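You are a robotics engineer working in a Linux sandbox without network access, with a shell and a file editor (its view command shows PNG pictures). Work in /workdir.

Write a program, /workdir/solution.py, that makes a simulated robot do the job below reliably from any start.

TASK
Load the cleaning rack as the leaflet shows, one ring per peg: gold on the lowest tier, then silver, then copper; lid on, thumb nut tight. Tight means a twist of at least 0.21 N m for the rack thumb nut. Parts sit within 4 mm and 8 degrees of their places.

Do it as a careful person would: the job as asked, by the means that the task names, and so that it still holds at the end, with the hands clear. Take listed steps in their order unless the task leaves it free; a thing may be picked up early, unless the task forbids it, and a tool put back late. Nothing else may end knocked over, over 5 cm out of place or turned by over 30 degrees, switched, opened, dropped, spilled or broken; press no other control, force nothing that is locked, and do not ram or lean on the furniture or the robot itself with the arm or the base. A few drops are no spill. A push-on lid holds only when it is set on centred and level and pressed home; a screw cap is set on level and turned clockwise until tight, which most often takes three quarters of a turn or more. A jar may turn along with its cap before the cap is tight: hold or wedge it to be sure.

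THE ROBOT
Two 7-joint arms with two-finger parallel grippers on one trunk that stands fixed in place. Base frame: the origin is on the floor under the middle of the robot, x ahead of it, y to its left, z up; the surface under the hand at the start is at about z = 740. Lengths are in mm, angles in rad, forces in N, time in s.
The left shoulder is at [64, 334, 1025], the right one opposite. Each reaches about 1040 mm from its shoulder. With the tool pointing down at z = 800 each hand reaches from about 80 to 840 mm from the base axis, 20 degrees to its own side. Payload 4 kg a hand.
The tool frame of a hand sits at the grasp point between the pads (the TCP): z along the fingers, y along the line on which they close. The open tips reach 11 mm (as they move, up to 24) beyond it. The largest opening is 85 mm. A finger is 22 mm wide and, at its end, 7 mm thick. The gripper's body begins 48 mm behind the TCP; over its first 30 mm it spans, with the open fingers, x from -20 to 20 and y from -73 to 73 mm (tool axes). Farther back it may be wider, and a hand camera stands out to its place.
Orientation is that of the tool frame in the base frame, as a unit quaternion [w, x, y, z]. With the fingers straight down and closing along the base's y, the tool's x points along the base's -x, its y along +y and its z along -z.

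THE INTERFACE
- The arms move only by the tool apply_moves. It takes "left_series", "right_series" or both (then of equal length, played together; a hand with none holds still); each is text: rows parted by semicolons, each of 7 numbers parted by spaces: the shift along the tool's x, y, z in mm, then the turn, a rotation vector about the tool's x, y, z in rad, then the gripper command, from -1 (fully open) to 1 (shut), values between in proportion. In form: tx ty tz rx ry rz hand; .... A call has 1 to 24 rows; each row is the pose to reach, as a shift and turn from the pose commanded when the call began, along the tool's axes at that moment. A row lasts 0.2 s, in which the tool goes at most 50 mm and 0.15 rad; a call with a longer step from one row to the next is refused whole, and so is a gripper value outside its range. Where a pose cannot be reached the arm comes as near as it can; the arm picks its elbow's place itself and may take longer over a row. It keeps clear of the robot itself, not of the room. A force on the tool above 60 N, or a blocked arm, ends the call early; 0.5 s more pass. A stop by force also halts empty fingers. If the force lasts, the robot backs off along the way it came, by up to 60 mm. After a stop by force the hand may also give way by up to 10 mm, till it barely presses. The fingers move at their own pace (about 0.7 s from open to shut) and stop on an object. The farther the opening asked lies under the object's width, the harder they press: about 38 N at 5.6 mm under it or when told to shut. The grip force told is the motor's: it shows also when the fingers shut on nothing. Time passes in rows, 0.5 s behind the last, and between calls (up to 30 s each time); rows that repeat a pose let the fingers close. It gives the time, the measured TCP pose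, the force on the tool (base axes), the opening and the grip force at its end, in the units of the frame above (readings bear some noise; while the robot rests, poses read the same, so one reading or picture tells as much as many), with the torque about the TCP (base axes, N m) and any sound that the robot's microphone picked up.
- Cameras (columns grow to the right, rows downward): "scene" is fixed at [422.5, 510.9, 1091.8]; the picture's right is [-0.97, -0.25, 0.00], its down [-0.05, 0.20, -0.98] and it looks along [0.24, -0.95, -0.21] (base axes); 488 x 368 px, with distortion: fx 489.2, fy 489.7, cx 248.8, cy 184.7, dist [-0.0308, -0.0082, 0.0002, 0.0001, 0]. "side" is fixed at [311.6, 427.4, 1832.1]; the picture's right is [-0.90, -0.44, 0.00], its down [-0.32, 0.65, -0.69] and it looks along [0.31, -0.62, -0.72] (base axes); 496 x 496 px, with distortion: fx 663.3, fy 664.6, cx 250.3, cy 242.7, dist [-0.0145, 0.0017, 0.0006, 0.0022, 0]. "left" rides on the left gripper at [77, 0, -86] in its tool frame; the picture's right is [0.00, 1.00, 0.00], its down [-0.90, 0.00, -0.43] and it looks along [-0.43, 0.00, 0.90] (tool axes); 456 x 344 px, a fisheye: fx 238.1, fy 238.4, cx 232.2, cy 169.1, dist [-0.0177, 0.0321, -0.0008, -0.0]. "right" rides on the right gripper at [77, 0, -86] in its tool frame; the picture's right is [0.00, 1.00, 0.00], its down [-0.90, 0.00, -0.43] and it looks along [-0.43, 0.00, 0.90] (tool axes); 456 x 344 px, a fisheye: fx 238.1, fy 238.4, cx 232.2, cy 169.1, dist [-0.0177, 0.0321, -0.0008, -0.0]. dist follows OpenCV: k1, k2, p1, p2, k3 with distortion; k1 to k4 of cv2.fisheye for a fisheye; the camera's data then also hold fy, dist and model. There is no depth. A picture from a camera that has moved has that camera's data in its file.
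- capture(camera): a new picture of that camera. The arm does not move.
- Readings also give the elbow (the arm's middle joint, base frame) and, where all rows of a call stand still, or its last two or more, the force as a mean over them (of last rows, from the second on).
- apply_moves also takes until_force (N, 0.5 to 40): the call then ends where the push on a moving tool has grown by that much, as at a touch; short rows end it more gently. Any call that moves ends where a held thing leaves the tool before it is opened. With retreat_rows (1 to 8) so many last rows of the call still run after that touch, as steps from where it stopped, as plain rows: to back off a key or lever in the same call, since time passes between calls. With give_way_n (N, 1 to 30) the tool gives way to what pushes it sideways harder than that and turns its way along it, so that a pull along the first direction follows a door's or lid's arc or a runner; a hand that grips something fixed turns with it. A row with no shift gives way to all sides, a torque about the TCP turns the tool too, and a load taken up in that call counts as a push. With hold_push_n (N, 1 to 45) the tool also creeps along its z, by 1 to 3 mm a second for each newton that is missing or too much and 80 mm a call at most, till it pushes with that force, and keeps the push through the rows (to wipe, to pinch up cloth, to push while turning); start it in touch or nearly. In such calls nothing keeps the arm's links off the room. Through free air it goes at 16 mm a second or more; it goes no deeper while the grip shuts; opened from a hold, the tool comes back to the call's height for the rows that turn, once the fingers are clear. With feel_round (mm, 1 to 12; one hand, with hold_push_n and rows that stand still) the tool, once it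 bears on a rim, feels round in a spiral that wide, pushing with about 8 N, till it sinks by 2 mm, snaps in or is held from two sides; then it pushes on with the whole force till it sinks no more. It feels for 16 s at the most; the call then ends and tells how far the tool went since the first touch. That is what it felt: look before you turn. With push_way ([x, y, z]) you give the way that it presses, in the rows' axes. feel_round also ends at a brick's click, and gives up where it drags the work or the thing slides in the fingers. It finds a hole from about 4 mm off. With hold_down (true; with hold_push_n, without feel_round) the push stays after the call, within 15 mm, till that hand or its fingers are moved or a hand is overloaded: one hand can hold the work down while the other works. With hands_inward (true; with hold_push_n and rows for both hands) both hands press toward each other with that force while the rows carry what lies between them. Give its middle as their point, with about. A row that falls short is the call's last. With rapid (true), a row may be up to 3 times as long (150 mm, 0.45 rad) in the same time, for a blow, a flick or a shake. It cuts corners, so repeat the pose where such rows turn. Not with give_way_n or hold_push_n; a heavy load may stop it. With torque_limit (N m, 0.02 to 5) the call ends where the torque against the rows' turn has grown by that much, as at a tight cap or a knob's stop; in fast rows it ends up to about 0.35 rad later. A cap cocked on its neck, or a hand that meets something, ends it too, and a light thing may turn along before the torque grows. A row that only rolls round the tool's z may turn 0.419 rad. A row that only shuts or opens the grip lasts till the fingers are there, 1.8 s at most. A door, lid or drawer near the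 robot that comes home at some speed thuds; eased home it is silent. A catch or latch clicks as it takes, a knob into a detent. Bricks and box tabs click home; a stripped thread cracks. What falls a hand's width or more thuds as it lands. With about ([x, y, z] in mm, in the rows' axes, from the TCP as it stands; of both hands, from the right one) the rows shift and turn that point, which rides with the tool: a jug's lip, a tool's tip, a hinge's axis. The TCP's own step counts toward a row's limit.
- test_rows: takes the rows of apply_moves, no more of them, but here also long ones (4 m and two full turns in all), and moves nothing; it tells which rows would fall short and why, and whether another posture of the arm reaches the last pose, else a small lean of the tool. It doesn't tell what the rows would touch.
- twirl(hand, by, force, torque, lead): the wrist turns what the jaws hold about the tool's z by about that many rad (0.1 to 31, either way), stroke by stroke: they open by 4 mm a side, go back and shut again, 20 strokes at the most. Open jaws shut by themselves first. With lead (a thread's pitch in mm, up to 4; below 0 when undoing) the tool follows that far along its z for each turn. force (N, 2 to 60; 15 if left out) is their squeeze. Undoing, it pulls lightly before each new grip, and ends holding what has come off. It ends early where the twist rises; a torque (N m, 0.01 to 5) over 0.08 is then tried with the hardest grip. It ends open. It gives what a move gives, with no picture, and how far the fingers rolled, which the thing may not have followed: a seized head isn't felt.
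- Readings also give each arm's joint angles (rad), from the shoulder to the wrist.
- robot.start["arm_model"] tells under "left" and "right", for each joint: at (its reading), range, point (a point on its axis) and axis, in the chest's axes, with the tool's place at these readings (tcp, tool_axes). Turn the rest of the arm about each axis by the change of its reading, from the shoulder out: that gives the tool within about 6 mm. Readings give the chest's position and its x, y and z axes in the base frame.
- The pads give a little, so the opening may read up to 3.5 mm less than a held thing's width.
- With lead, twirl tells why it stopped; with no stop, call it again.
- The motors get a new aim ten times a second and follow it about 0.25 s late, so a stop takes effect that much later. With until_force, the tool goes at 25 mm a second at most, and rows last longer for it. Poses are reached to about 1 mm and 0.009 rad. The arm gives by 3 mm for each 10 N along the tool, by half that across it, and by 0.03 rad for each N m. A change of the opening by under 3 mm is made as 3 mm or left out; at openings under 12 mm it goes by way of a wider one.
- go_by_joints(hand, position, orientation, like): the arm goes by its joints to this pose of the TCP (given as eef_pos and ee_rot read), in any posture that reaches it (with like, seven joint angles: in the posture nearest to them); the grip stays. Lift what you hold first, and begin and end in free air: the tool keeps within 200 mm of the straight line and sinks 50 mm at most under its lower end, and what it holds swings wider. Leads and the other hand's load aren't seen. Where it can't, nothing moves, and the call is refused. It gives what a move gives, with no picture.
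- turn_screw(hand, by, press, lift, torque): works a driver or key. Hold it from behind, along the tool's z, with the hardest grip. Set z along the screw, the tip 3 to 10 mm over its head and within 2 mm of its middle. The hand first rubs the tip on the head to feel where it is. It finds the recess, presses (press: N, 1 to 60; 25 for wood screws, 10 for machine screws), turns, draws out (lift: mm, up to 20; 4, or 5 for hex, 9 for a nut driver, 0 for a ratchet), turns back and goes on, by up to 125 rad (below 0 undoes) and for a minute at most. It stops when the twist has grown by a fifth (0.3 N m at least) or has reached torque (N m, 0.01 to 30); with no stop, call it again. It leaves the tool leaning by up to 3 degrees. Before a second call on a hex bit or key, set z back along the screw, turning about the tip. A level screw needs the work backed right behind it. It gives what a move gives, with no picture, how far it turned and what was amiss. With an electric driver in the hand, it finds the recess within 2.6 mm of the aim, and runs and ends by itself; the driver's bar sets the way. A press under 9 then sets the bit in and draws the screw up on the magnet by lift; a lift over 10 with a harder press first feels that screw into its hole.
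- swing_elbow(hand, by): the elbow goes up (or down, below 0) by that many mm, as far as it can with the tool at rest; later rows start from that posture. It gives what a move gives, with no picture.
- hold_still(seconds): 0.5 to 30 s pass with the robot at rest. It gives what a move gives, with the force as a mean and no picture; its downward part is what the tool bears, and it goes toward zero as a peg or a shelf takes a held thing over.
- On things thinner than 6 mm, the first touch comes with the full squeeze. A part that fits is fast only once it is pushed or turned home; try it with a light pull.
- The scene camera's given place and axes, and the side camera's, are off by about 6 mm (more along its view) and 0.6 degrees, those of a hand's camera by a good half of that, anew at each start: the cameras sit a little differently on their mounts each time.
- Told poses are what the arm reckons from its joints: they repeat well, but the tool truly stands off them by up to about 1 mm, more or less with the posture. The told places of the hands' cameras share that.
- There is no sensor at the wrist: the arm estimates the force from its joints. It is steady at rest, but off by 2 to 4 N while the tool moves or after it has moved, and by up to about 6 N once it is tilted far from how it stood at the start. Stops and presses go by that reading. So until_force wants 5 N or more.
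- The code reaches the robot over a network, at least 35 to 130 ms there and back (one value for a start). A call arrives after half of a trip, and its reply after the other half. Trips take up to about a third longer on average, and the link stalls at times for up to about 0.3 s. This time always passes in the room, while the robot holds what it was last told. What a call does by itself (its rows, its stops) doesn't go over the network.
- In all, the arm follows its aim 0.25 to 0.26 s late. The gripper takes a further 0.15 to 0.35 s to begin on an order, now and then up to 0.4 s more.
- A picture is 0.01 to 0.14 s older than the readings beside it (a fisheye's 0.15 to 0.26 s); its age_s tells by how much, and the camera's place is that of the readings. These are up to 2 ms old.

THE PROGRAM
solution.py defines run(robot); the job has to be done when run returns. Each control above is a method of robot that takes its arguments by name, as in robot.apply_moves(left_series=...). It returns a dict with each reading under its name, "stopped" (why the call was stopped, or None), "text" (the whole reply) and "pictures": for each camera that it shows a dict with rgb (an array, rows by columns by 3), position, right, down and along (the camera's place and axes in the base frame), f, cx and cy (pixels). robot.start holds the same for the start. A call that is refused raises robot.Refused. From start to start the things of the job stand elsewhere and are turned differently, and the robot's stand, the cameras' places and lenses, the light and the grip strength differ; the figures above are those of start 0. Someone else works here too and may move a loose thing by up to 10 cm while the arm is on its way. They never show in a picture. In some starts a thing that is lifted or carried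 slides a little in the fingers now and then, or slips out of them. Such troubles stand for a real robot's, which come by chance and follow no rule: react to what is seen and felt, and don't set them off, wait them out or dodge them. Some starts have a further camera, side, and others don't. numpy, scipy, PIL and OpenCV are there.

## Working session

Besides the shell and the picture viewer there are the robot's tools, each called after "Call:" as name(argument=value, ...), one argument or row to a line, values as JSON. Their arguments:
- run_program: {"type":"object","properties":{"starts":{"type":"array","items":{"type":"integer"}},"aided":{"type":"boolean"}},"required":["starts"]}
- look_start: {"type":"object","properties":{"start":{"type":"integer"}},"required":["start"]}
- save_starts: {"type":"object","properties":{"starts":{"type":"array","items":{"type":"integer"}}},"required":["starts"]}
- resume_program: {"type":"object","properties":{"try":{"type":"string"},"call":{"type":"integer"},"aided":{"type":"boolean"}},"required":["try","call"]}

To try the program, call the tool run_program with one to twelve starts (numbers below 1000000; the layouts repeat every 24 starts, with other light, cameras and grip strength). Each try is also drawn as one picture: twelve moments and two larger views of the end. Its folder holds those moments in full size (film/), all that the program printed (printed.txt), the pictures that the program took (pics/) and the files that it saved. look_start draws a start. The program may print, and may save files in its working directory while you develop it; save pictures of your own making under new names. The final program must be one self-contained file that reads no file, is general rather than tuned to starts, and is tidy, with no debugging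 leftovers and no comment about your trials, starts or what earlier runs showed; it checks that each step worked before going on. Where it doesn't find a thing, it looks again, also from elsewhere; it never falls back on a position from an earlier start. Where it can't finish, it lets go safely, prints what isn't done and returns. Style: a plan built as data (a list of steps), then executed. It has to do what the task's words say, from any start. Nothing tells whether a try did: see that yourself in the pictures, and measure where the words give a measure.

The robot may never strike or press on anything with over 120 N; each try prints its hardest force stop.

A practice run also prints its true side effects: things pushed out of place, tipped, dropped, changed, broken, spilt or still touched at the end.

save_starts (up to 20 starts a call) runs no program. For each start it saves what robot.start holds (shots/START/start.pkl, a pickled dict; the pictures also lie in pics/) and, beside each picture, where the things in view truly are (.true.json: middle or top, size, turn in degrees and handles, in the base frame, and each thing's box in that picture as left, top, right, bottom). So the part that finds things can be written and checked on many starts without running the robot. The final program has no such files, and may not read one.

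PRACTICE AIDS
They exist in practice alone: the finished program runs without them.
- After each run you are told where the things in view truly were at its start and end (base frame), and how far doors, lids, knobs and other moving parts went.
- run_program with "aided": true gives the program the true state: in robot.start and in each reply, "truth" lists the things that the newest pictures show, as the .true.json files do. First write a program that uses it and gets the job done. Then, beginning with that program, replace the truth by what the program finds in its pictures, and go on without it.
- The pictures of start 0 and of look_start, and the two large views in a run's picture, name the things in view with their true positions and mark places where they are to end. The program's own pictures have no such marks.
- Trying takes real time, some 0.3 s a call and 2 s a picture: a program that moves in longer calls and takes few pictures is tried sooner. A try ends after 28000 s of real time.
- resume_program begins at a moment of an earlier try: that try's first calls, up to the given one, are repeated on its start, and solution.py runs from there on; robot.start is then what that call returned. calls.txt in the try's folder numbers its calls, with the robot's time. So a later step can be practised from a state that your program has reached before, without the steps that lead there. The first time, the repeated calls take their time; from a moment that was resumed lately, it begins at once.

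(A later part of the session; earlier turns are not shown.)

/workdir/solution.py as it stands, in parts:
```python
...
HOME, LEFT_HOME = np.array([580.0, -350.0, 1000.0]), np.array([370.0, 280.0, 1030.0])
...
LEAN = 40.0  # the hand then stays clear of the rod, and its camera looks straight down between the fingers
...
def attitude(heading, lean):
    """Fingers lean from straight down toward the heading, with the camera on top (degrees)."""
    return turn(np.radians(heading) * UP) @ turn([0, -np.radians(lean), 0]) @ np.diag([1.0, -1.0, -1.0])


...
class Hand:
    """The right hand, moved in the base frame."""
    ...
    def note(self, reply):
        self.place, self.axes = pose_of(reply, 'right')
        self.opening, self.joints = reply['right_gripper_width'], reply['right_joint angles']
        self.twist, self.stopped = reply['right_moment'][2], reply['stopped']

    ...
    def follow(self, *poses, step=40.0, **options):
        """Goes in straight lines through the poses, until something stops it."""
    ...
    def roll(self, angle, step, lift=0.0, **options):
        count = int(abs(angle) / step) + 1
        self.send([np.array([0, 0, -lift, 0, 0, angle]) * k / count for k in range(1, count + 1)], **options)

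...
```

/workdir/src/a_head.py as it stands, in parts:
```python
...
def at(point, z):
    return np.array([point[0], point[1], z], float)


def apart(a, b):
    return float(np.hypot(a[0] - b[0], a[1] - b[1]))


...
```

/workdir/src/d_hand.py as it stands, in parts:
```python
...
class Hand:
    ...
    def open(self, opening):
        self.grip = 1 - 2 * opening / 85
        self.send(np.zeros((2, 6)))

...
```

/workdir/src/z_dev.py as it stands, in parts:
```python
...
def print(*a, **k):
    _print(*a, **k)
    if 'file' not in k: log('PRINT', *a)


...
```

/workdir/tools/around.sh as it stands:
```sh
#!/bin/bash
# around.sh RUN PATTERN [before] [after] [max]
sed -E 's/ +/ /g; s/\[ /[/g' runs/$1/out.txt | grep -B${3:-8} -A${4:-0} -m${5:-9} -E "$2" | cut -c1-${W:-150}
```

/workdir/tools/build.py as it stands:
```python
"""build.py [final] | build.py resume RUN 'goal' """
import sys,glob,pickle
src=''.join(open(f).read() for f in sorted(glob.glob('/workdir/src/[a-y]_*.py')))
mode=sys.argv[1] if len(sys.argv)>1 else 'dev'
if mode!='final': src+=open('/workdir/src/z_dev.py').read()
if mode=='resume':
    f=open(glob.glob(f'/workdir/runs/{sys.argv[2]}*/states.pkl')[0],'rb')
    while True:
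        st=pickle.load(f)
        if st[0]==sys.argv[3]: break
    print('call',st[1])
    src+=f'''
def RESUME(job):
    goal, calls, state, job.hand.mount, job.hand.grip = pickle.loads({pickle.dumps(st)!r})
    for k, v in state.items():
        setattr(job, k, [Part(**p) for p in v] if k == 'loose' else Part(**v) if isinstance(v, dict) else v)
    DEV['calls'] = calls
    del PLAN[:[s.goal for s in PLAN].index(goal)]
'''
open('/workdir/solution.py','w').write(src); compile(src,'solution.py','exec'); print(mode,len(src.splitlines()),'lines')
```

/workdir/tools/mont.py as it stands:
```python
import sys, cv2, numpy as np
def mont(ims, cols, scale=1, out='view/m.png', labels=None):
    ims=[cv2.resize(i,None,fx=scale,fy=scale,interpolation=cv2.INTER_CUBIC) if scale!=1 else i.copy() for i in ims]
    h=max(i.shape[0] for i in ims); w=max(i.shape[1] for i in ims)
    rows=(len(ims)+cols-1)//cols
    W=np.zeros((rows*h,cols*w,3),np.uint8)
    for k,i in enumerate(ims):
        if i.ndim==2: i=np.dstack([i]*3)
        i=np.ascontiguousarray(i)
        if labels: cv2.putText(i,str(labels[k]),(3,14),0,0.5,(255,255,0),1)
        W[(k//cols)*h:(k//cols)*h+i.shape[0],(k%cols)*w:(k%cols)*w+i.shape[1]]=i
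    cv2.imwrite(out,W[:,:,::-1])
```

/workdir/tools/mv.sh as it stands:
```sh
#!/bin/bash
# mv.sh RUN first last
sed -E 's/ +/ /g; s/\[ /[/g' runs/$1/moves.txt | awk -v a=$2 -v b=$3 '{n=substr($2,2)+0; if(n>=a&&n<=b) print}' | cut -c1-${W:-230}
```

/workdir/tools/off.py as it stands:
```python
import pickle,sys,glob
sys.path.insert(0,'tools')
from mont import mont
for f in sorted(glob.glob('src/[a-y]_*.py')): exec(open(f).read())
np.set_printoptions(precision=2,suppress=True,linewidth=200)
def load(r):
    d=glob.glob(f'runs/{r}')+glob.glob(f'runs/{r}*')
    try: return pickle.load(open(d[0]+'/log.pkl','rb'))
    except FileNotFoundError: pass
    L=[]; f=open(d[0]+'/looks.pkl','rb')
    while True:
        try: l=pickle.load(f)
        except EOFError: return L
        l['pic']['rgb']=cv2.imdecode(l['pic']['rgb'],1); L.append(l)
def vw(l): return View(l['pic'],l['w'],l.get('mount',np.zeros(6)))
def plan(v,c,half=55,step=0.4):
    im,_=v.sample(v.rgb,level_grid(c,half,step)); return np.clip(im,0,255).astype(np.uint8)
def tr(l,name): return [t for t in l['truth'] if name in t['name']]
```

```bash
cd /workdir && tools/around.sh 022_start2 'PRINT lid' 6 0 1; n=$(grep -m1 'PRINT lid' runs/022_start2/out.txt | sed -E 's/.*#([0-9]+) .*/\1/'); W=190 tools/mv.sh 022_start2 $((n-6)) $((n+1)); echo; tools/around.sh 022_start10 'PRINT gold' 4 2 1; n=$(grep -m1 'PRINT gold' runs/022_start10/out.txt | sed -E 's/.*#([0-9]+) .*/\1/'); W=190 tools/mv.sh 022_start10 $((n-14)) $((n+3)); echo; tools/around.sh 022_start1 'PRINT silver ring 1' 4 6 1; python3 - <<'E'
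import pickle,numpy as np
s=pickle.load(open('/workdir/shots/0/start.pkl','rb'))
print([np.degrees(j['range']).round() for j in s['arm_model']['right']['joints']] if 'joints' in s['arm_model']['right'] else s['arm_model']['right'])
E
```

```text
 624 #321 regard lid[748.6 -329.4 913.2] 1.62 h0.7 t-4 e[0.6 -0.4 0.2] hold [-15. 0.9 28.9] tilt 0
 627 #322 lower [0.8 -0.3] 34.17 True z 910.50
 631 #323 lower 22.66 False z 903.70
 631 #324 regard lid[749.8 -329.3 871.9] 1.62 h0.7 t-4 e[0.8 -0.3 0.9] hold [-14.7 0.7 29.2] tilt 1
 650 #325 NOTE ['the right tool went since the first touch: [0.4, -0.1, -0.1]']
 651 #326 lower 4.47 False z 877.30
 655 #328 PRINT lid on: not yet (the arm fell short)
 627.4 #322 thread n 9 [742.5 -329.6 910.5] h 3 l 40 q [-5 37 -6 95 6 8 -1] f [-0.9 -2.9 1.3] mz 0.37 w 15.8 39.0 {'until_force': 10} 
 630.8 #323 thread n 21 [742.4 -328.9 903.7] h 3 l 40 q [-5 38 -6 96 6 7 -1] f [-0.9 -3.4 1.5] mz 0.36 w 15.8 38.5 {'until_force': 7} stopped in row 14 (right hand): the force on the tool ch
 650.2 #325 thread n 2 [742.7 -328.8 877.2] h 2 l 41 q [-3 40 -3 98 5 1 -2] f [-5.9 -3.3 10.7] mz 0.14 w 15.8 38.8 {'hold_push_n': 8, 'feel_round': 3} ['the right tool went since the first t
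 651.4 #326 thread n 3 [743.2 -328.6 877.3] h 3 l 41 q [-4 41 -4 98 6 1 -2] f [-8.5 -4.3 15. ] mz 0.19 w 15.8 38.6 {'until_force': 7} 
 653.7 #327 thread n 2 [742.5 -328.9 877.2] h 3 l 41 q [-4 40 -4 98 6 1 -2] f [-0.5 -2.5 1.8] mz 0.24 w 32.0 0.0 
 654.9 #328 thread n 3 [743.7 -327.8 934.1] h 3 l 40 q [-6 35 -7 94 6 11 -1] f [-0.1 -1.9 1.2] mz 0.19 w 32.0 0.0 
 656.2 #329 recover n 2 [743.8 -327.9 934.1] h 3 l 40 q [-6 35 -7 94 6 11 -1] f [-0.3 -1.9 1.2] mz 0.19 w 42.1 0.1 

 227 #114 pinpoint gold[750.4 -229. 756. ] 1.12 h3.8 t0 e[0.4 1. 0. ] swing 39.92
 231 #116 lower [-0.2 0.4] 32.06 True z 782.30
 232 #117 pinch 22.10
 237 #119 NOTE ['right hand out of reach, approached as far as the arm can: row 13 (row 13: joint 7 at its end (1 is at the shoulder); short by 5.0 mm
 237 #119 PRINT gold ring 3 on its peg: not yet (the arm fell short)
 237 #119 REFUSED go_by_joints it found no way there; nothing moved
 237 #119 PRINT gold ring 3 on its peg: not yet (it found no way there; nothing moved)
 211.1 #105 spin_tier n 23 [718.7 -381. 794.8] h 61 l 40 q [3 68 53 75 88 -83 -56] f [0.7 -4.1 0.6] mz 0.19 w 16.3 24.7 
 212.5 #106 spin_tier n 2 [719.3 -380.3 793.4] h 61 l 40 q [3 68 53 75 88 -83 -56] f [1.6 -2.3 0.2] mz 0.24 w 30.1 0.0 
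 214.1 #107 spin_tier n 5 [718.6 -380.3 945.5] h 61 l 40 q [4 56 58 70 96 -91 -69] f [2.2 -2.2 -0.6] mz 0.26 w 30.1 0.1 
 216.8 #108 inspect n 11 [665.7 -370.3 944.5] h -0 l 12 q [31 57 82 76 116 -81 -140] f [1.1 0.2 1.7] mz -0.03 w 30.1 0.0 
 218.8 #110 pinpoint n 5 [647.7 -245. 945.9] h -0 l 25 q [52 53 85 96 107 -66 -127] f [0.4 -1.4 -0.1] mz 0.14 w 35.8 0.1 
 221.0 #112 pinpoint n 8 [745.5 -234.4 945. ] h 40 l 40 q [25 54 63 78 90 -78 -82] f [2.5 -2. 0.3] mz 0.26 w 35.8 0.1 
 227.1 #113 pinpoint n 10 [745.8 -234.9 814.4] h 40 l 40 q [23 65 58 83 80 -73 -70] f [1.3 -0.3 0.7] mz 0.09 w 35.8 0.0 {'until_force': 12} 
 228.2 #115 pinch n 2 [745.9 -234.8 814.7] h 40 l 40 q [23 65 58 83 80 -73 -70] f [1.2 -0.3 0.7] mz 0.07 w 35.8 0.0 
 230.6 #116 pinch n 9 [745.7 -234.8 782.3] h 40 l 40 q [23 68 56 84 77 -72 -67] f [0.6 -2.4 1.5] mz 0.25 w 35.8 0.0 {'until_force': 10} 
 232.0 #117 pinch n 2 [745.6 -234.7 782.4] h 41 l 40 q [23 68 56 84 77 -71 -67] f [0.8 -1.6 1.6] mz 0.19 w 22.1 24.8 
 233.8 #118 load_peg n 6 [746.3 -235.6 945.7] h 41 l 40 q [25 55 64 78 90 -78 -82] f [0.7 -0.7 -0.8] mz 0.05 w 22.1 24.5 
 237.4 #119 inspect n 18 [709. -297.1 943.5] h -38 l 19 q [40 73 105 75 96 -91 -175] f [0.6 -0.6 0.6] mz -0.06 w 22.1 24.6 ['right hand out of reach, approached as far as the arm can: row 13
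 239.6 #120 put_down n 6 [651.6 -451.7 946.5] h -20 l 40 q [42 79 111 107 84 -75 -142] f [-0.1 -0.5 -0.5] mz 0.02 w 22.1 25.1 
 246.2 #121 put_down n 11 [653.3 -451.3 800.6] h -20 l 40 q [43 93 98 113 64 -68 -138] f [0.6 0.9 1.4] mz -0.05 w 22.1 24.3 {'until_force': 12} 
 249.2 #122 put_down n 12 [653.7 -450.9 766.1] h -20 l 40 q [43 97 95 113 60 -66 -138] f [1.5 0.4 3.9] mz -0.31 w 22.1 25.1 {'until_force': 7} 

 315 #155 pinpoint silver[750.3 -330.9 756. ] 0.95 h0.3 t0 e[0.3 1.1 0. ] swing -70.04
 318 #157 lower [0.5 -0. ] 31.76 True z 782.40
 320 #158 pinch 22.10
 326 #161 inspect L 2 tier[731.3 -422.8 783. ] 0.95 h-0.5 t112 e[0.3 0.2 0. ] rod [-0.2 -0.8] e [0.1 0.4] free 3 nut False
 333 #163 PRINT silver ring 1 on its peg: not yet (stopped in row 8 (right hand): the held thing left the tool; the commanded pose is now the measured
 352 #177 survey rack tier[731.4 -422.4 783. ] 1.33 h-1.1 t111 e[0.4 0.6 0. ] ((tier, 564, -578, 1.30), (lid, 569, -428, 1.30), (nut, 829, -380, 0.70)
 352 #177 recover
 354 #179 inspect L 2 tier[731.8 -421.9 783. ] 0.94 h-0.2 t112 e[0.8 1.1 0. ] rod [-0.1 -0.7] e [0.6 1.5] free 3 nut False
 356 #181 sight silver[639.9 -279. 756. ] 0.61 h-3.1 t0 e[-0.1 1. 0. ]
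 365 #184 sight silver[640.2 -278.9 756. ] 0.95 h1.0 t0 e[0.2 1.1 0. ]
 365 #184 pinpoint silver[640.2 -278.9 756. ] 0.84 h0.3 t0 e[0.2 1.1 0. ] swing 44.96
{'at': [0.21572, 0.41294, 0.86586, 1.43623, -0.31416, 1.43431, -2.48936], 'range': [[-3.05433, 3.05433], [-2.19911, 2.19911], [-3.05433, 3.05433], [0.03491, 2.53073], [-3.05433, 3.05433], [-2.04204, 2.04204], [-3.05433, 3.05433]], 'point': [[60.0, -330.0, -128.4], [61.2, -335.3, 0.0], [145.0, -323.4, 192.7], [230.9, -300.4, 383.5], [398.7, -420.4, 353.4], [482.4, -483.8, 339.1], [482.7, -483.7, 171.7]], 'axis': [[0.0, 0.0, 1.0], [-0.2141, 0.9768, 0.0], [-0.392, -0.0859, -0.916], [0.5427, 0.7823, -0.3056], [-0.7887, 0.5998, 0.1348], [0.6054, 0.7959, 0.0006], [-0.0013, 0.0003, 1.0]], 'slides': [False, False, False, False, False, False, False], 'tcp': [482.9, -483.7, 29.6], 'tool_axes': [[-1.0, -0.0019, -0.0013], [-0.0019, 1.0, -0.0003], [0.0013, -0.0003, -1.0]]}
```

```bash
cd /workdir && grep -E "#32[89] " runs/022_start2/moves.txt | cut -c150-500; grep -E "^ *328|^ *329" runs/022_start2/calls.txt | cut -c1-400; head -3 runs/022_start2/calls.txt | cut -c1-300; W=120 tools/mv.sh 022_start10 101 104;  W=150 tools/mv.sh 022_start1 158 164; tools/around.sh 022_start8 'PRINT thumb' 5 12 1 ; tools/around.sh 022_start21 'PRINT thumb' 1 0 1; n=$(grep -m1 'PRINT thumb' runs/022_start21/out.txt | sed -E 's/.*#([0-9]+) .*/\1/'); W=130 tools/mv.sh 022_start21 $((n-2)) $((n)); grep -h REFUSED runs/022_start21/out.txt
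```

```text
328 654.9 s apply_moves
329 656.2 s apply_moves
1 2.9 s apply_moves
2 11.6 s go_by_joints
3 13.6 s apply_moves
 196.0 #101 pinch n 11 [719.4 -366.6 944.8] h -60 l 40 q [17 46 6 69 40 61 -95] f [0.5 -0.6 -0.2] mz -0.04 w 31.4 0.1 
 202.0 #102 pinch n 10 [719.4 -368.3 813.9] h -61 l 40 q [18 57 9 74 43 49 -107] f [-0.4 -0.7 1.5] mz -0.04 w 31.4 0.0 {
 204.0 #103 pinch n 7 [719.7 -367.7 794.2] h -61 l 40 q [19 59 10 74 44 48 -109] f [0.7 0.6 1.6] mz -0.14 w 31.4 0.1 {'u
 205.7 #104 pinch n 2 [719.3 -367.9 794.2] h -61 l 40 q [19 59 10 74 44 48 -109] f [-0.2 0.4 0.7] mz -0.3 w 16.3 25.0 
 319.7 #158 pinch n 2 [747.9 -324.5 782.5] h -71 l 40 q [33 71 41 58 2 54 -89] f [-1.1 1.3 3. ] mz 0.38 w 22.1 29.8 
 321.5 #159 load_peg n 6 [747.7 -324.5 945.8] h -71 l 40 q [32 58 42 52 4 69 -81] f [-1. 0.6 1.6] mz 0.23 w 22.1 29.9 
 325.9 #160 inspect n 19 [695.1 -466.9 944.2] h 63 l 12 q [-25 50 -19 52 3 75 64] f [0.2 0.1 1.4] mz 0.01 w 22.1 29.9 
 327.9 #162 load_peg n 6 [708. -452.9 946.1] h 62 l 40 q [-44 52 -35 67 -14 56 82] f [-0.7 0. 0.2] mz -0.35 w 22.1 30.1 
 332.6 #163 load_peg n 9 [708. -452.5 839.6] h 62 l 40 q [-45 60 -35 72 -13 45 88] f [-0.4 -1.1 0.6] mz 0.0 w 0.0 22.5 {'until_force': 12} stopped in 
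 333.8 #164 recover n 2 [708. -452.4 839.6] h 62 l 40 q [-45 60 -35 72 -13 45 88] f [-0.4 -0.9 0.8] mz -0.02 w 9.9 0.2 
 651 #330 == thumb nut on the rod
 651 #330 make_room
 652 #332 sight nut[816.4 -266. 748. ] 0.82 h-0.1 t0 e[-2.6 -2. 8. ]
 661 #335 sight None
 661 #335 pinpoint nut[817.4 -265.7 740. ] 0.80 h3.3 t0 swing -30.00
 661 #335 PRINT thumb nut on the rod: not yet (no loose nut can be taken)
 680 #349 survey rack lid[709.4 -361.8 845. ] 1.29 h-1.6 t17 e[0.4 -1.8 0. ] ((nut, 820, -174, 0.50), (nut, 800, -181, 0.30))
 680 #349 recover
 683 #351 inspect L 4 lid[708.8 -361.6 845. ] 0.78 h-1.5 t17 e[-0.2 -1.6 0. ] rod [-0.6 -0.6] e [-1.8 -2.2] free 0 nut False
 683 #351 make_room
 685 #353 sight nut[818.1 -175.4 748. ] 0.79 h4.7 t0 e[-2.9 -3.4 8. ]
 693 #356 sight nut[821.3 -173.3 740. ] 0.59 h1.0 t0 e[0.3 -1.3 0. ]
 693 #356 pinpoint nut[821.3 -173.3 740. ] 0.53 h12.6 t0 e[0.3 -1.3 0. ] swing 4.91
 697 #358 lower [3.3 2.2] 32.15 True z 770.40
 699 #359 pinch 30.00
 703 #362 inspect L 4 lid[709.2 -361.4 845. ] 0.78 h-2.0 t17 e[0.2 -1.4 0. ] rod [-0.9 -0.3] e [-1.7 -1.6] free 0 nut False
 705 #364 regard nut[709.3 -362.9 911.4] 0.53 h12.6 t2 e[0.3 -0.9 -2.6] hold [-15.8 1.5 30. ] tilt 0
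 707 #365 lower [-1. 1.3] 32.44 True z 912.00
 862 #443 REFUSED apply_moves row 1 steps farther than a row can; nothing moved
 862 #443 PRINT thumb nut tight: not yet (row 1 steps farther than a row can; nothing moved)
 859.5 #441 tighten n 1 [742.7 -345.1 878.2] h 25 l 0 q [-9 64 -32 35 28 85 16] f [-2.5 -1.6 7.1] mz 0.35 w 29.9 21.3 {'hold_push_
 860.3 #442 tighten n 1 [742.7 -345.1 877.9] h 23 l 0 q [-9 64 -31 35 28 85 14] f [-3. -0.2 5.3] mz 0.32 w 29.9 22.0 {'hold_push_n
 862.1 #443 tighten n 2 [742.7 -345.1 877.9] h 23 l 0 q [-9 64 -31 35 28 85 14] f [-1.4 -1.4 -1.9] mz 0.07 w 44.7 0.0 
  862 #443  REFUSED apply_moves row 1 steps farther than a row can; nothing moved
```

```bash
cd /workdir && python3 - <<'E'
exec(open('tools/off.py').read())
L=load('022_start1'); ims=[];lab=[]
for l in L:
    if l['call'] in range(165,200) and l['tag'] in('inspect','regard','survey'):
        T=[t for t in tr(l,'silver') if apart(t['centre'],[731,-423])<45 and t['foot_top_z'][0]<800]
        if T and apart(vw(l).place,[731,-423])<110: print(l['call'],l['tag'],T[0]['centre'],T[0]['tilt'],T[0]['foot_top_z']); ims.append(plan(vw(l),at([731,-423],792),60,0.35)); lab.append(l['call'])
mont(ims[:4],4,1,'view/m.png',lab)
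import re
for r in sorted(glob.glob('runs/02[12]*')):
    a={0:[],1:[]}
    for s in open(r+'/moves.txt'):
        if ' tighten ' in s and 'hold_push' not in s:
            q=re.search(r'q \[(.*?)\]',s).group(1).split(); m=float(re.search(r'mz (\S+)',s).group(1))
            if abs(int(q[6]))>100: a[int(q[6])>0].append(m)
    if a[0]: print(r[5:],'%.2f %.2f sd %.2f'%(np.mean(a[1]),np.mean(a[0]),np.std(a[1])),end=' | ')
E
grep -E "inspect L [34]" runs/022_start8/out.txt | sed -E 's/ +/ /g' | awk '{printf "%s L%s ", $2,$5; for(i=6;i<=NF;i++) if($i ~ /^t-?[0-9]+$/) printf "%s | ", $i}'
```

```text
171 survey [731.0, -444.0, 794.0] 159 [785.0, 802.0]
179 inspect [731.0, -444.0, 794.0] 159 [785.0, 802.0]
190 inspect [731.0, -444.0, 794.0] 159 [785.0, 802.0]
193 regard [731.0, -444.0, 794.0] 159 [785.0, 802.0]
199 inspect [712.0, -449.0, 793.0] 21 [784.0, 802.0]
021_start1 0.04 0.06 sd 0.08 | 021_start13 0.05 0.07 sd 0.04 | 021_start15 -0.02 0.03 sd 0.07 | 021_start17 -0.01 0.02 sd 0.07 | 021_start4 0.00 -0.02 sd 0.10 | 021_start5 0.09 0.13 sd 0.06 | 021_start7 0.02 0.04 sd 0.04 | 022_start11 0.08 0.09 sd 0.09 | 022_start21 0.04 0.03 sd 0.06 | 022_start6 0.00 0.14 sd 0.10 | 022_start8 -0.11 -0.08 sd 0.09 | 022_start9 -0.21 -0.16 sd 0.07 | #240 L3 t116 | #251 L3 t116 | #259 L3 t116 | #270 L3 t116 | #278 L3 t116 | #290 L3 t16 | #301 L3 t17 | #310 L3 t17 | #321 L3 t17 | #330 L4 t17 | #351 L4 t17 | #362 L4 t17 | #370 L4 t17 | #455 L4 t15 | 
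```

View /workdir/view/m.png

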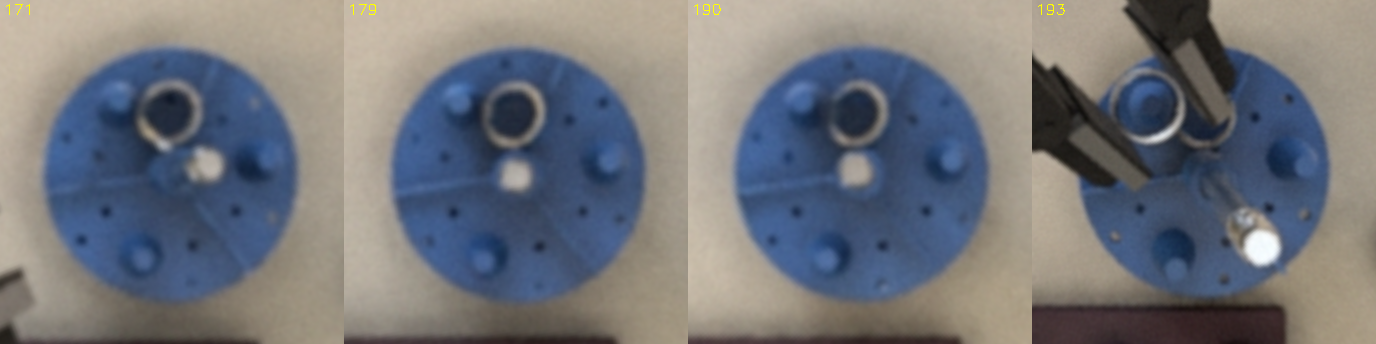

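```bash
cd /workdir && python3 tools/build.py final && cat >> solution.py <<'E'

def run(robot):
    h = Hand(robot); h.grip = 1
    def say(t): print(t, h.place.round(), np.degrees(h.joints).round(), h.stopped)
    def joints(pos, lean, like=[0.0, 0.3, 0.0, 1.9, 0.0, 0.2, 0.0]):
        q = np.roll(Rotation.from_matrix(attitude(0, lean)).as_quat(), 1)
        try:
            h.note(robot.go_by_joints(hand='right', position=list(map(float,pos)), orientation=q.tolist(), like=like)); say('joints ok'); return True
        except robot.Refused as e:
            print('refused', e); return False
    say('start')
    h.follow((HOME, attitude(0, LEAN))); say('cart')
    r = robot.swing_elbow(hand='right', by=600); h.note(r); say('elbow'); print(r['text'][-300:], r['right_elbow'])
    h.follow((HOME, attitude(0, LEAN))); say('cart')
    joints(HOME, LEAN)
E
```

```text
final 928 lines
```

Call:
resume_program(
  try="022_start10",
  call=119,
)

```text
start 10: the program crashed; ended at 240 s after 2 calls; force stops 0; side effects: rr gold is still touched; picture: runs/023_start10/film.png
truly, at the start (base frame, mm): cleaning rack stand middle [722.0, -375.0, 807.0], turned -140.0 degrees; peg tier middle [560.0, -605.0, 756.0], turned 54.0 degrees; plain gold ring middle [640.0, -178.0, 760.0], turned -90.0 degrees; plain gold ring middle [695.0, -282.0, 760.0], turned -90.0 degrees; plain gold ring middle [750.0, -230.0, 760.0], turned -90.0 degrees; peg tier middle [705.0, -545.0, 756.0], turned -65.0 degrees; plain silver ring middle [640.0, -230.0, 760.0], turned -90.0 degrees; plain silver ring middle [695.0, -178.0, 760.0], turned -90.0 degrees; plain silver ring middle [750.0, -282.0, 760.0], turned -90.0 degrees; peg tier middle [820.0, -545.0,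 756.0], turned -40.0 degrees; plain copper ring middle [640.0, -282.0, 760.0], turned -90.0 degrees; plain copper ring middle [695.0, -230.0, 760.0], turned -90.0 degrees; plain copper ring middle [750.0, -178.0, 760.0], turned -90.0 degrees; rack lid middle [587.0, -404.0, 749.0], turned -96.0 degrees; rack thumb nut middle [547.0, -273.0, 749.0], turned -131.0 degrees; transformer cover middle [565.0, -720.0, 766.0], turned -90.0 degrees
truly, at the end (base frame, mm): cleaning rack stand middle [723.0, -375.0, 807.0], turned -139.0 degrees; peg tier middle [560.0, -605.0, 756.0], turned 54.0 degrees; plain gold ring middle [754.0, -376.0, 759.0], turned 43.0 degrees; plain gold ring middle [707.0, -400.0, 759.0], turned -32.0 degrees; plain gold ring middle [586.0, -350.0, 978.0], turned -138.0 degrees; peg tier middle [723.0, -374.0, 767.0], turned 88.0 degrees; plain silver ring middle [640.0, -230.0, 760.0], turned -90.0 degrees; plain silver ring middle [695.0, -178.0, 760.0], turned -90.0 degrees; plain silver ring middle [750.0, -282.0, 760.0], turned -90.0 degrees; peg tier middle [820.0, -545.0, 756.0], turned -40.0 degrees; plain copper ring middle [640.0, -282.0, 760.0], turned -90.0 degrees; plain copper ring middle [695.0, -230.0, 760.0], turned -90.0 degrees; plain copper ring middle [750.0, -178.0, 760.0], turned -90.0 degrees; rack lid middle [587.0, -404.0, 749.0], turned -96.0 degrees; rack thumb nut middle [547.0, -273.0, 749.0], turned -131.0 degrees; rouge bar middle [585.0, -65.0, 767.0], turned -96.0 degrees
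start [ 709. -297.  944.] [  40.   73.  105.   75.   96.  -91. -175.] None
cart [ 580. -350. 1001.] [  50.   65.  117.  120.   87.  -89. -104.] None
Traceback (most recent call last):
  File "solution.py", line 941, in run
    r = robot.swing_elbow(hand='right', by=600); h.note(r); say('elbow'); print(r['text'][-300:], r['right_elbow'])
Refused: 600 is not a number from -400 to 400
```

```bash
cd /workdir && sed -i 's/by=600/by=400/' solution.py
```

```text
(no output)
```

Call:
resume_program(
  try="022_start10",
  call=119,
)

```text
start 10: the program ran to its end; ended at 244 s after 4 calls; force stops 0; side effects: rr gold is still touched; picture: runs/024_start10/film.png
truly, at the start (base frame, mm): cleaning rack stand middle [722.0, -375.0, 807.0], turned -140.0 degrees; peg tier middle [560.0, -605.0, 756.0], turned 54.0 degrees; plain gold ring middle [640.0, -178.0, 760.0], turned -90.0 degrees; plain gold ring middle [695.0, -282.0, 760.0], turned -90.0 degrees; plain gold ring middle [750.0, -230.0, 760.0], turned -90.0 degrees; peg tier middle [705.0, -545.0, 756.0], turned -65.0 degrees; plain silver ring middle [640.0, -230.0, 760.0], turned -90.0 degrees; plain silver ring middle [695.0, -178.0, 760.0], turned -90.0 degrees; plain silver ring middle [750.0, -282.0, 760.0], turned -90.0 degrees; peg tier middle [820.0, -545.0, 756.0], turned -40.0 degrees; plain copper ring middle [640.0, -282.0, 760.0], turned -90.0 degrees; plain copper ring middle [695.0, -230.0, 760.0], turned -90.0 degrees; plain copper ring middle [750.0, -178.0, 760.0], turned -90.0 degrees; rack lid middle [587.0, -404.0, 749.0], turned -96.0 degrees; rack thumb nut middle [547.0, -273.0, 749.0], turned -131.0 degrees; transformer cover middle [565.0, -720.0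, 766.0], turned -90.0 degrees
truly, at the end (base frame, mm): cleaning rack stand middle [723.0, -375.0, 807.0], turned -139.0 degrees; peg tier middle [560.0, -605.0, 756.0], turned 54.0 degrees; plain gold ring middle [754.0, -376.0, 759.0], turned 43.0 degrees; plain gold ring middle [707.0, -400.0, 759.0], turned -32.0 degrees; plain gold ring middle [586.0, -350.0, 977.0], turned -138.0 degrees; peg tier middle [723.0, -374.0, 767.0], turned 88.0 degrees; plain silver ring middle [640.0, -230.0, 760.0], turned -90.0 degrees; plain silver ring middle [695.0, -178.0, 760.0], turned -90.0 degrees; plain silver ring middle [750.0, -282.0, 760.0], turned -90.0 degrees; peg tier middle [820.0, -545.0, 756.0], turned -40.0 degrees; plain copper ring middle [640.0, -282.0, 760.0], turned -90.0 degrees; plain copper ring middle [695.0, -230.0, 760.0], turned -90.0 degrees; plain copper ring middle [750.0, -178.0, 760.0], turned -90.0 degrees; rack lid middle [587.0, -404.0, 749.0], turned -96.0 degrees; rack thumb nut middle [547.0, -273.0, 749.0], turned -131.0 degrees; rouge bar middle [585.0, -65.0, 767.0], turned -96.0 degrees
start [ 709. -297.  944.] [  40.   73.  105.   75.   96.  -91. -175.] None
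cart [ 580. -350. 1001.] [  50.   65.  117.  120.   86.  -89. -104.] None
elbow [ 580. -350. 1001.] [  38.   14.   50.  120.  125.  -19. -124.] None

right_gripper_force: 24.8
right_joint angles: [0.665, 0.239, 0.881, 2.087, 2.182, -0.328, -2.169]
right_elbow: [146.9, -272.0, 1432.8]
right hand out of reach, approached as far as the arm can: row 1
chest position: [0.0, -0.0, 1024.7]
chest axes: [[1.0, 0.0, 0.0], [0.0, 1.0, 0.0], [0.0, 0.0, 1.0]] [146.9, -272.0, 1432.8]
cart [ 580. -350. 1000.] [  38.   14.   50.  120.  124.  -19. -124.] None
refused it found no way there; nothing moved
```

```bash
cd /workdir && python3 tools/build.py final && cat >> solution.py <<'E'

def run(robot):
    h = Hand(robot); h.grip = 1
    def say(t): print(t, h.place.round(), np.degrees(h.joints).round(), h.stopped)
    def joints(pos, lean, like=[0.0, 0.3, 0.0, 1.9, 0.0, 0.2, 0.0]):
        q = np.roll(Rotation.from_matrix(attitude(0, lean)).as_quat(), 1)
        try:
            h.note(robot.go_by_joints(hand='right', position=list(map(float,pos)), orientation=q.tolist(), like=like)); say(f'joints ok {pos} {lean}'); return True
        except robot.Refused as e:
            print('refused', pos, lean); return False
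    def elbow():
        h.note(robot.swing_elbow(hand='right', by=400)); say('elbow')
    def flip():
        for sw in (-60, -20, 20, 60): h.follow((np.array([720., -375, 920]), attitude(sw, 50)))
        h.follow((np.array([660., -375, 945]), attitude(0, 12))); h.follow((np.array([660., -245, 945]), attitude(10, 25))); say('flip')
    h.follow((HOME, attitude(0, 70))); say('cart70'); elbow()
    h.follow((HOME, attitude(0, 20))); say('cart20'); elbow()
    flip()
    h.follow((at(HOME, 1150), attitude(0, LEAN))); say('high')
    joints(HOME, LEAN) or (elbow(), joints(HOME, LEAN))
    flip()
    h.follow((HOME, attitude(0, 60))); say('cart60'); elbow()
    joints(HOME, 25) or joints(at(HOME, 1100), 25)
    h.follow((HOME, attitude(0, 20))); say('cart20')
E
```

```text
final 928 lines
```

Call:
resume_program(
  try="022_start10",
  call=119,
)

```text
start 10: the program ran to its end; ended at 290 s after 24 calls; force stops 0; side effects: rr gold is still touched; picture: runs/025_start10/film.png
truly, at the start (base frame, mm): cleaning rack stand middle [722.0, -375.0, 807.0], turned -140.0 degrees; peg tier middle [560.0, -605.0, 756.0], turned 54.0 degrees; plain gold ring middle [640.0, -178.0, 760.0], turned -90.0 degrees; plain gold ring middle [695.0, -282.0, 760.0], turned -90.0 degrees; plain gold ring middle [750.0, -230.0, 760.0], turned -90.0 degrees; peg tier middle [705.0, -545.0, 756.0], turned -65.0 degrees; plain silver ring middle [640.0, -230.0, 760.0], turned -90.0 degrees; plain silver ring middle [695.0, -178.0, 760.0], turned -90.0 degrees; plain silver ring middle [750.0, -282.0, 760.0], turned -90.0 degrees; peg tier middle [820.0, -545.0, 756.0], turned -40.0 degrees; plain copper ring middle [640.0, -282.0, 760.0], turned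 -90.0 degrees; plain copper ring middle [695.0, -230.0, 760.0], turned -90.0 degrees; plain copper ring middle [750.0, -178.0, 760.0], turned -90.0 degrees; rack lid middle [587.0, -404.0, 749.0], turned -96.0 degrees; rack thumb nut middle [547.0, -273.0, 749.0], turned -131.0 degrees; transformer cover middle [565.0, -720.0, 766.0], turned -90.0 degrees
truly, at the end (base frame, mm): cleaning rack stand middle [723.0, -375.0, 807.0], turned -139.0 degrees; peg tier middle [560.0, -605.0, 756.0], turned 54.0 degrees; plain gold ring middle [754.0, -376.0, 759.0], turned 43.0 degrees; plain gold ring middle [707.0, -400.0, 759.0], turned -32.0 degrees; plain gold ring middle [578.0, -350.0, 976.0], turned -137.0 degrees; peg tier middle [723.0, -374.0, 767.0], turned 88.0 degrees; plain silver ring middle [640.0, -230.0, 760.0], turned -90.0 degrees; plain silver ring middle [695.0, -178.0, 760.0], turned -90.0 degrees; plain silver ring middle [750.0, -282.0, 760.0], turned -90.0 degrees; peg tier middle [820.0, -545.0, 756.0], turned -40.0 degrees; plain copper ring middle [640.0, -282.0, 760.0], turned -90.0 degrees; plain copper ring middle [695.0, -230.0, 760.0], turned -90.0 degrees; plain copper ring middle [750.0, -178.0, 760.0], turned -90.0 degrees; rack lid middle [587.0, -404.0, 749.0], turned -96.0 degrees; rack thumb nut middle [547.0, -273.0, 749.0], turned -131.0 degrees; rouge bar middle [585.0, -65.0, 767.0], turned -96.0 degrees
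cart70 [ 583. -349. 1000.] [ 48.  77. 111. 145.  46. -99. -87.] None
elbow [ 584. -349. 1000.] [ 19.  23.  30. 144.  14. -55. -16.] None
cart20 [ 580. -350. 1000.] [-39.  26. -52.  96.  30.  50. -23.] None
elbow [ 580. -350.  999.] [-24.  21. -28.  96.  14.  46.  -9.] None
flip [ 660. -244.  946.] [  48.   47.   74.   94.  113.  -59. -129.] None
high [ 581. -351. 1150.] [  71.   26.  107.  100.  127.  -58. -132.] None
refused [ 580. -350. 1000.] 40.0
elbow [ 581. -351. 1150.] [  78.    2.   86.  100.  169.  -40. -167.] None
refused [ 580. -350. 1000.] 40.0
flip [ 660. -244.  946.] [  50.   65.   99.   94.   95.  -83. -124.] None
cart60 [ 581. -350.  999.] [ 52.  60. 106. 139.  60. -82. -80.] None
elbow [ 581. -350.  999.] [ 35.  18.  49. 138.  32. -37. -31.] None
joints ok [ 580. -350. 1000.] 25 [ 580. -350.  999.] [ -5.  16.  -3. 103.  -0.  37.   3.] None
cart20 [ 580. -350.  999.] [-5. 18. -3. 97.  0. 44.  3.] None
```

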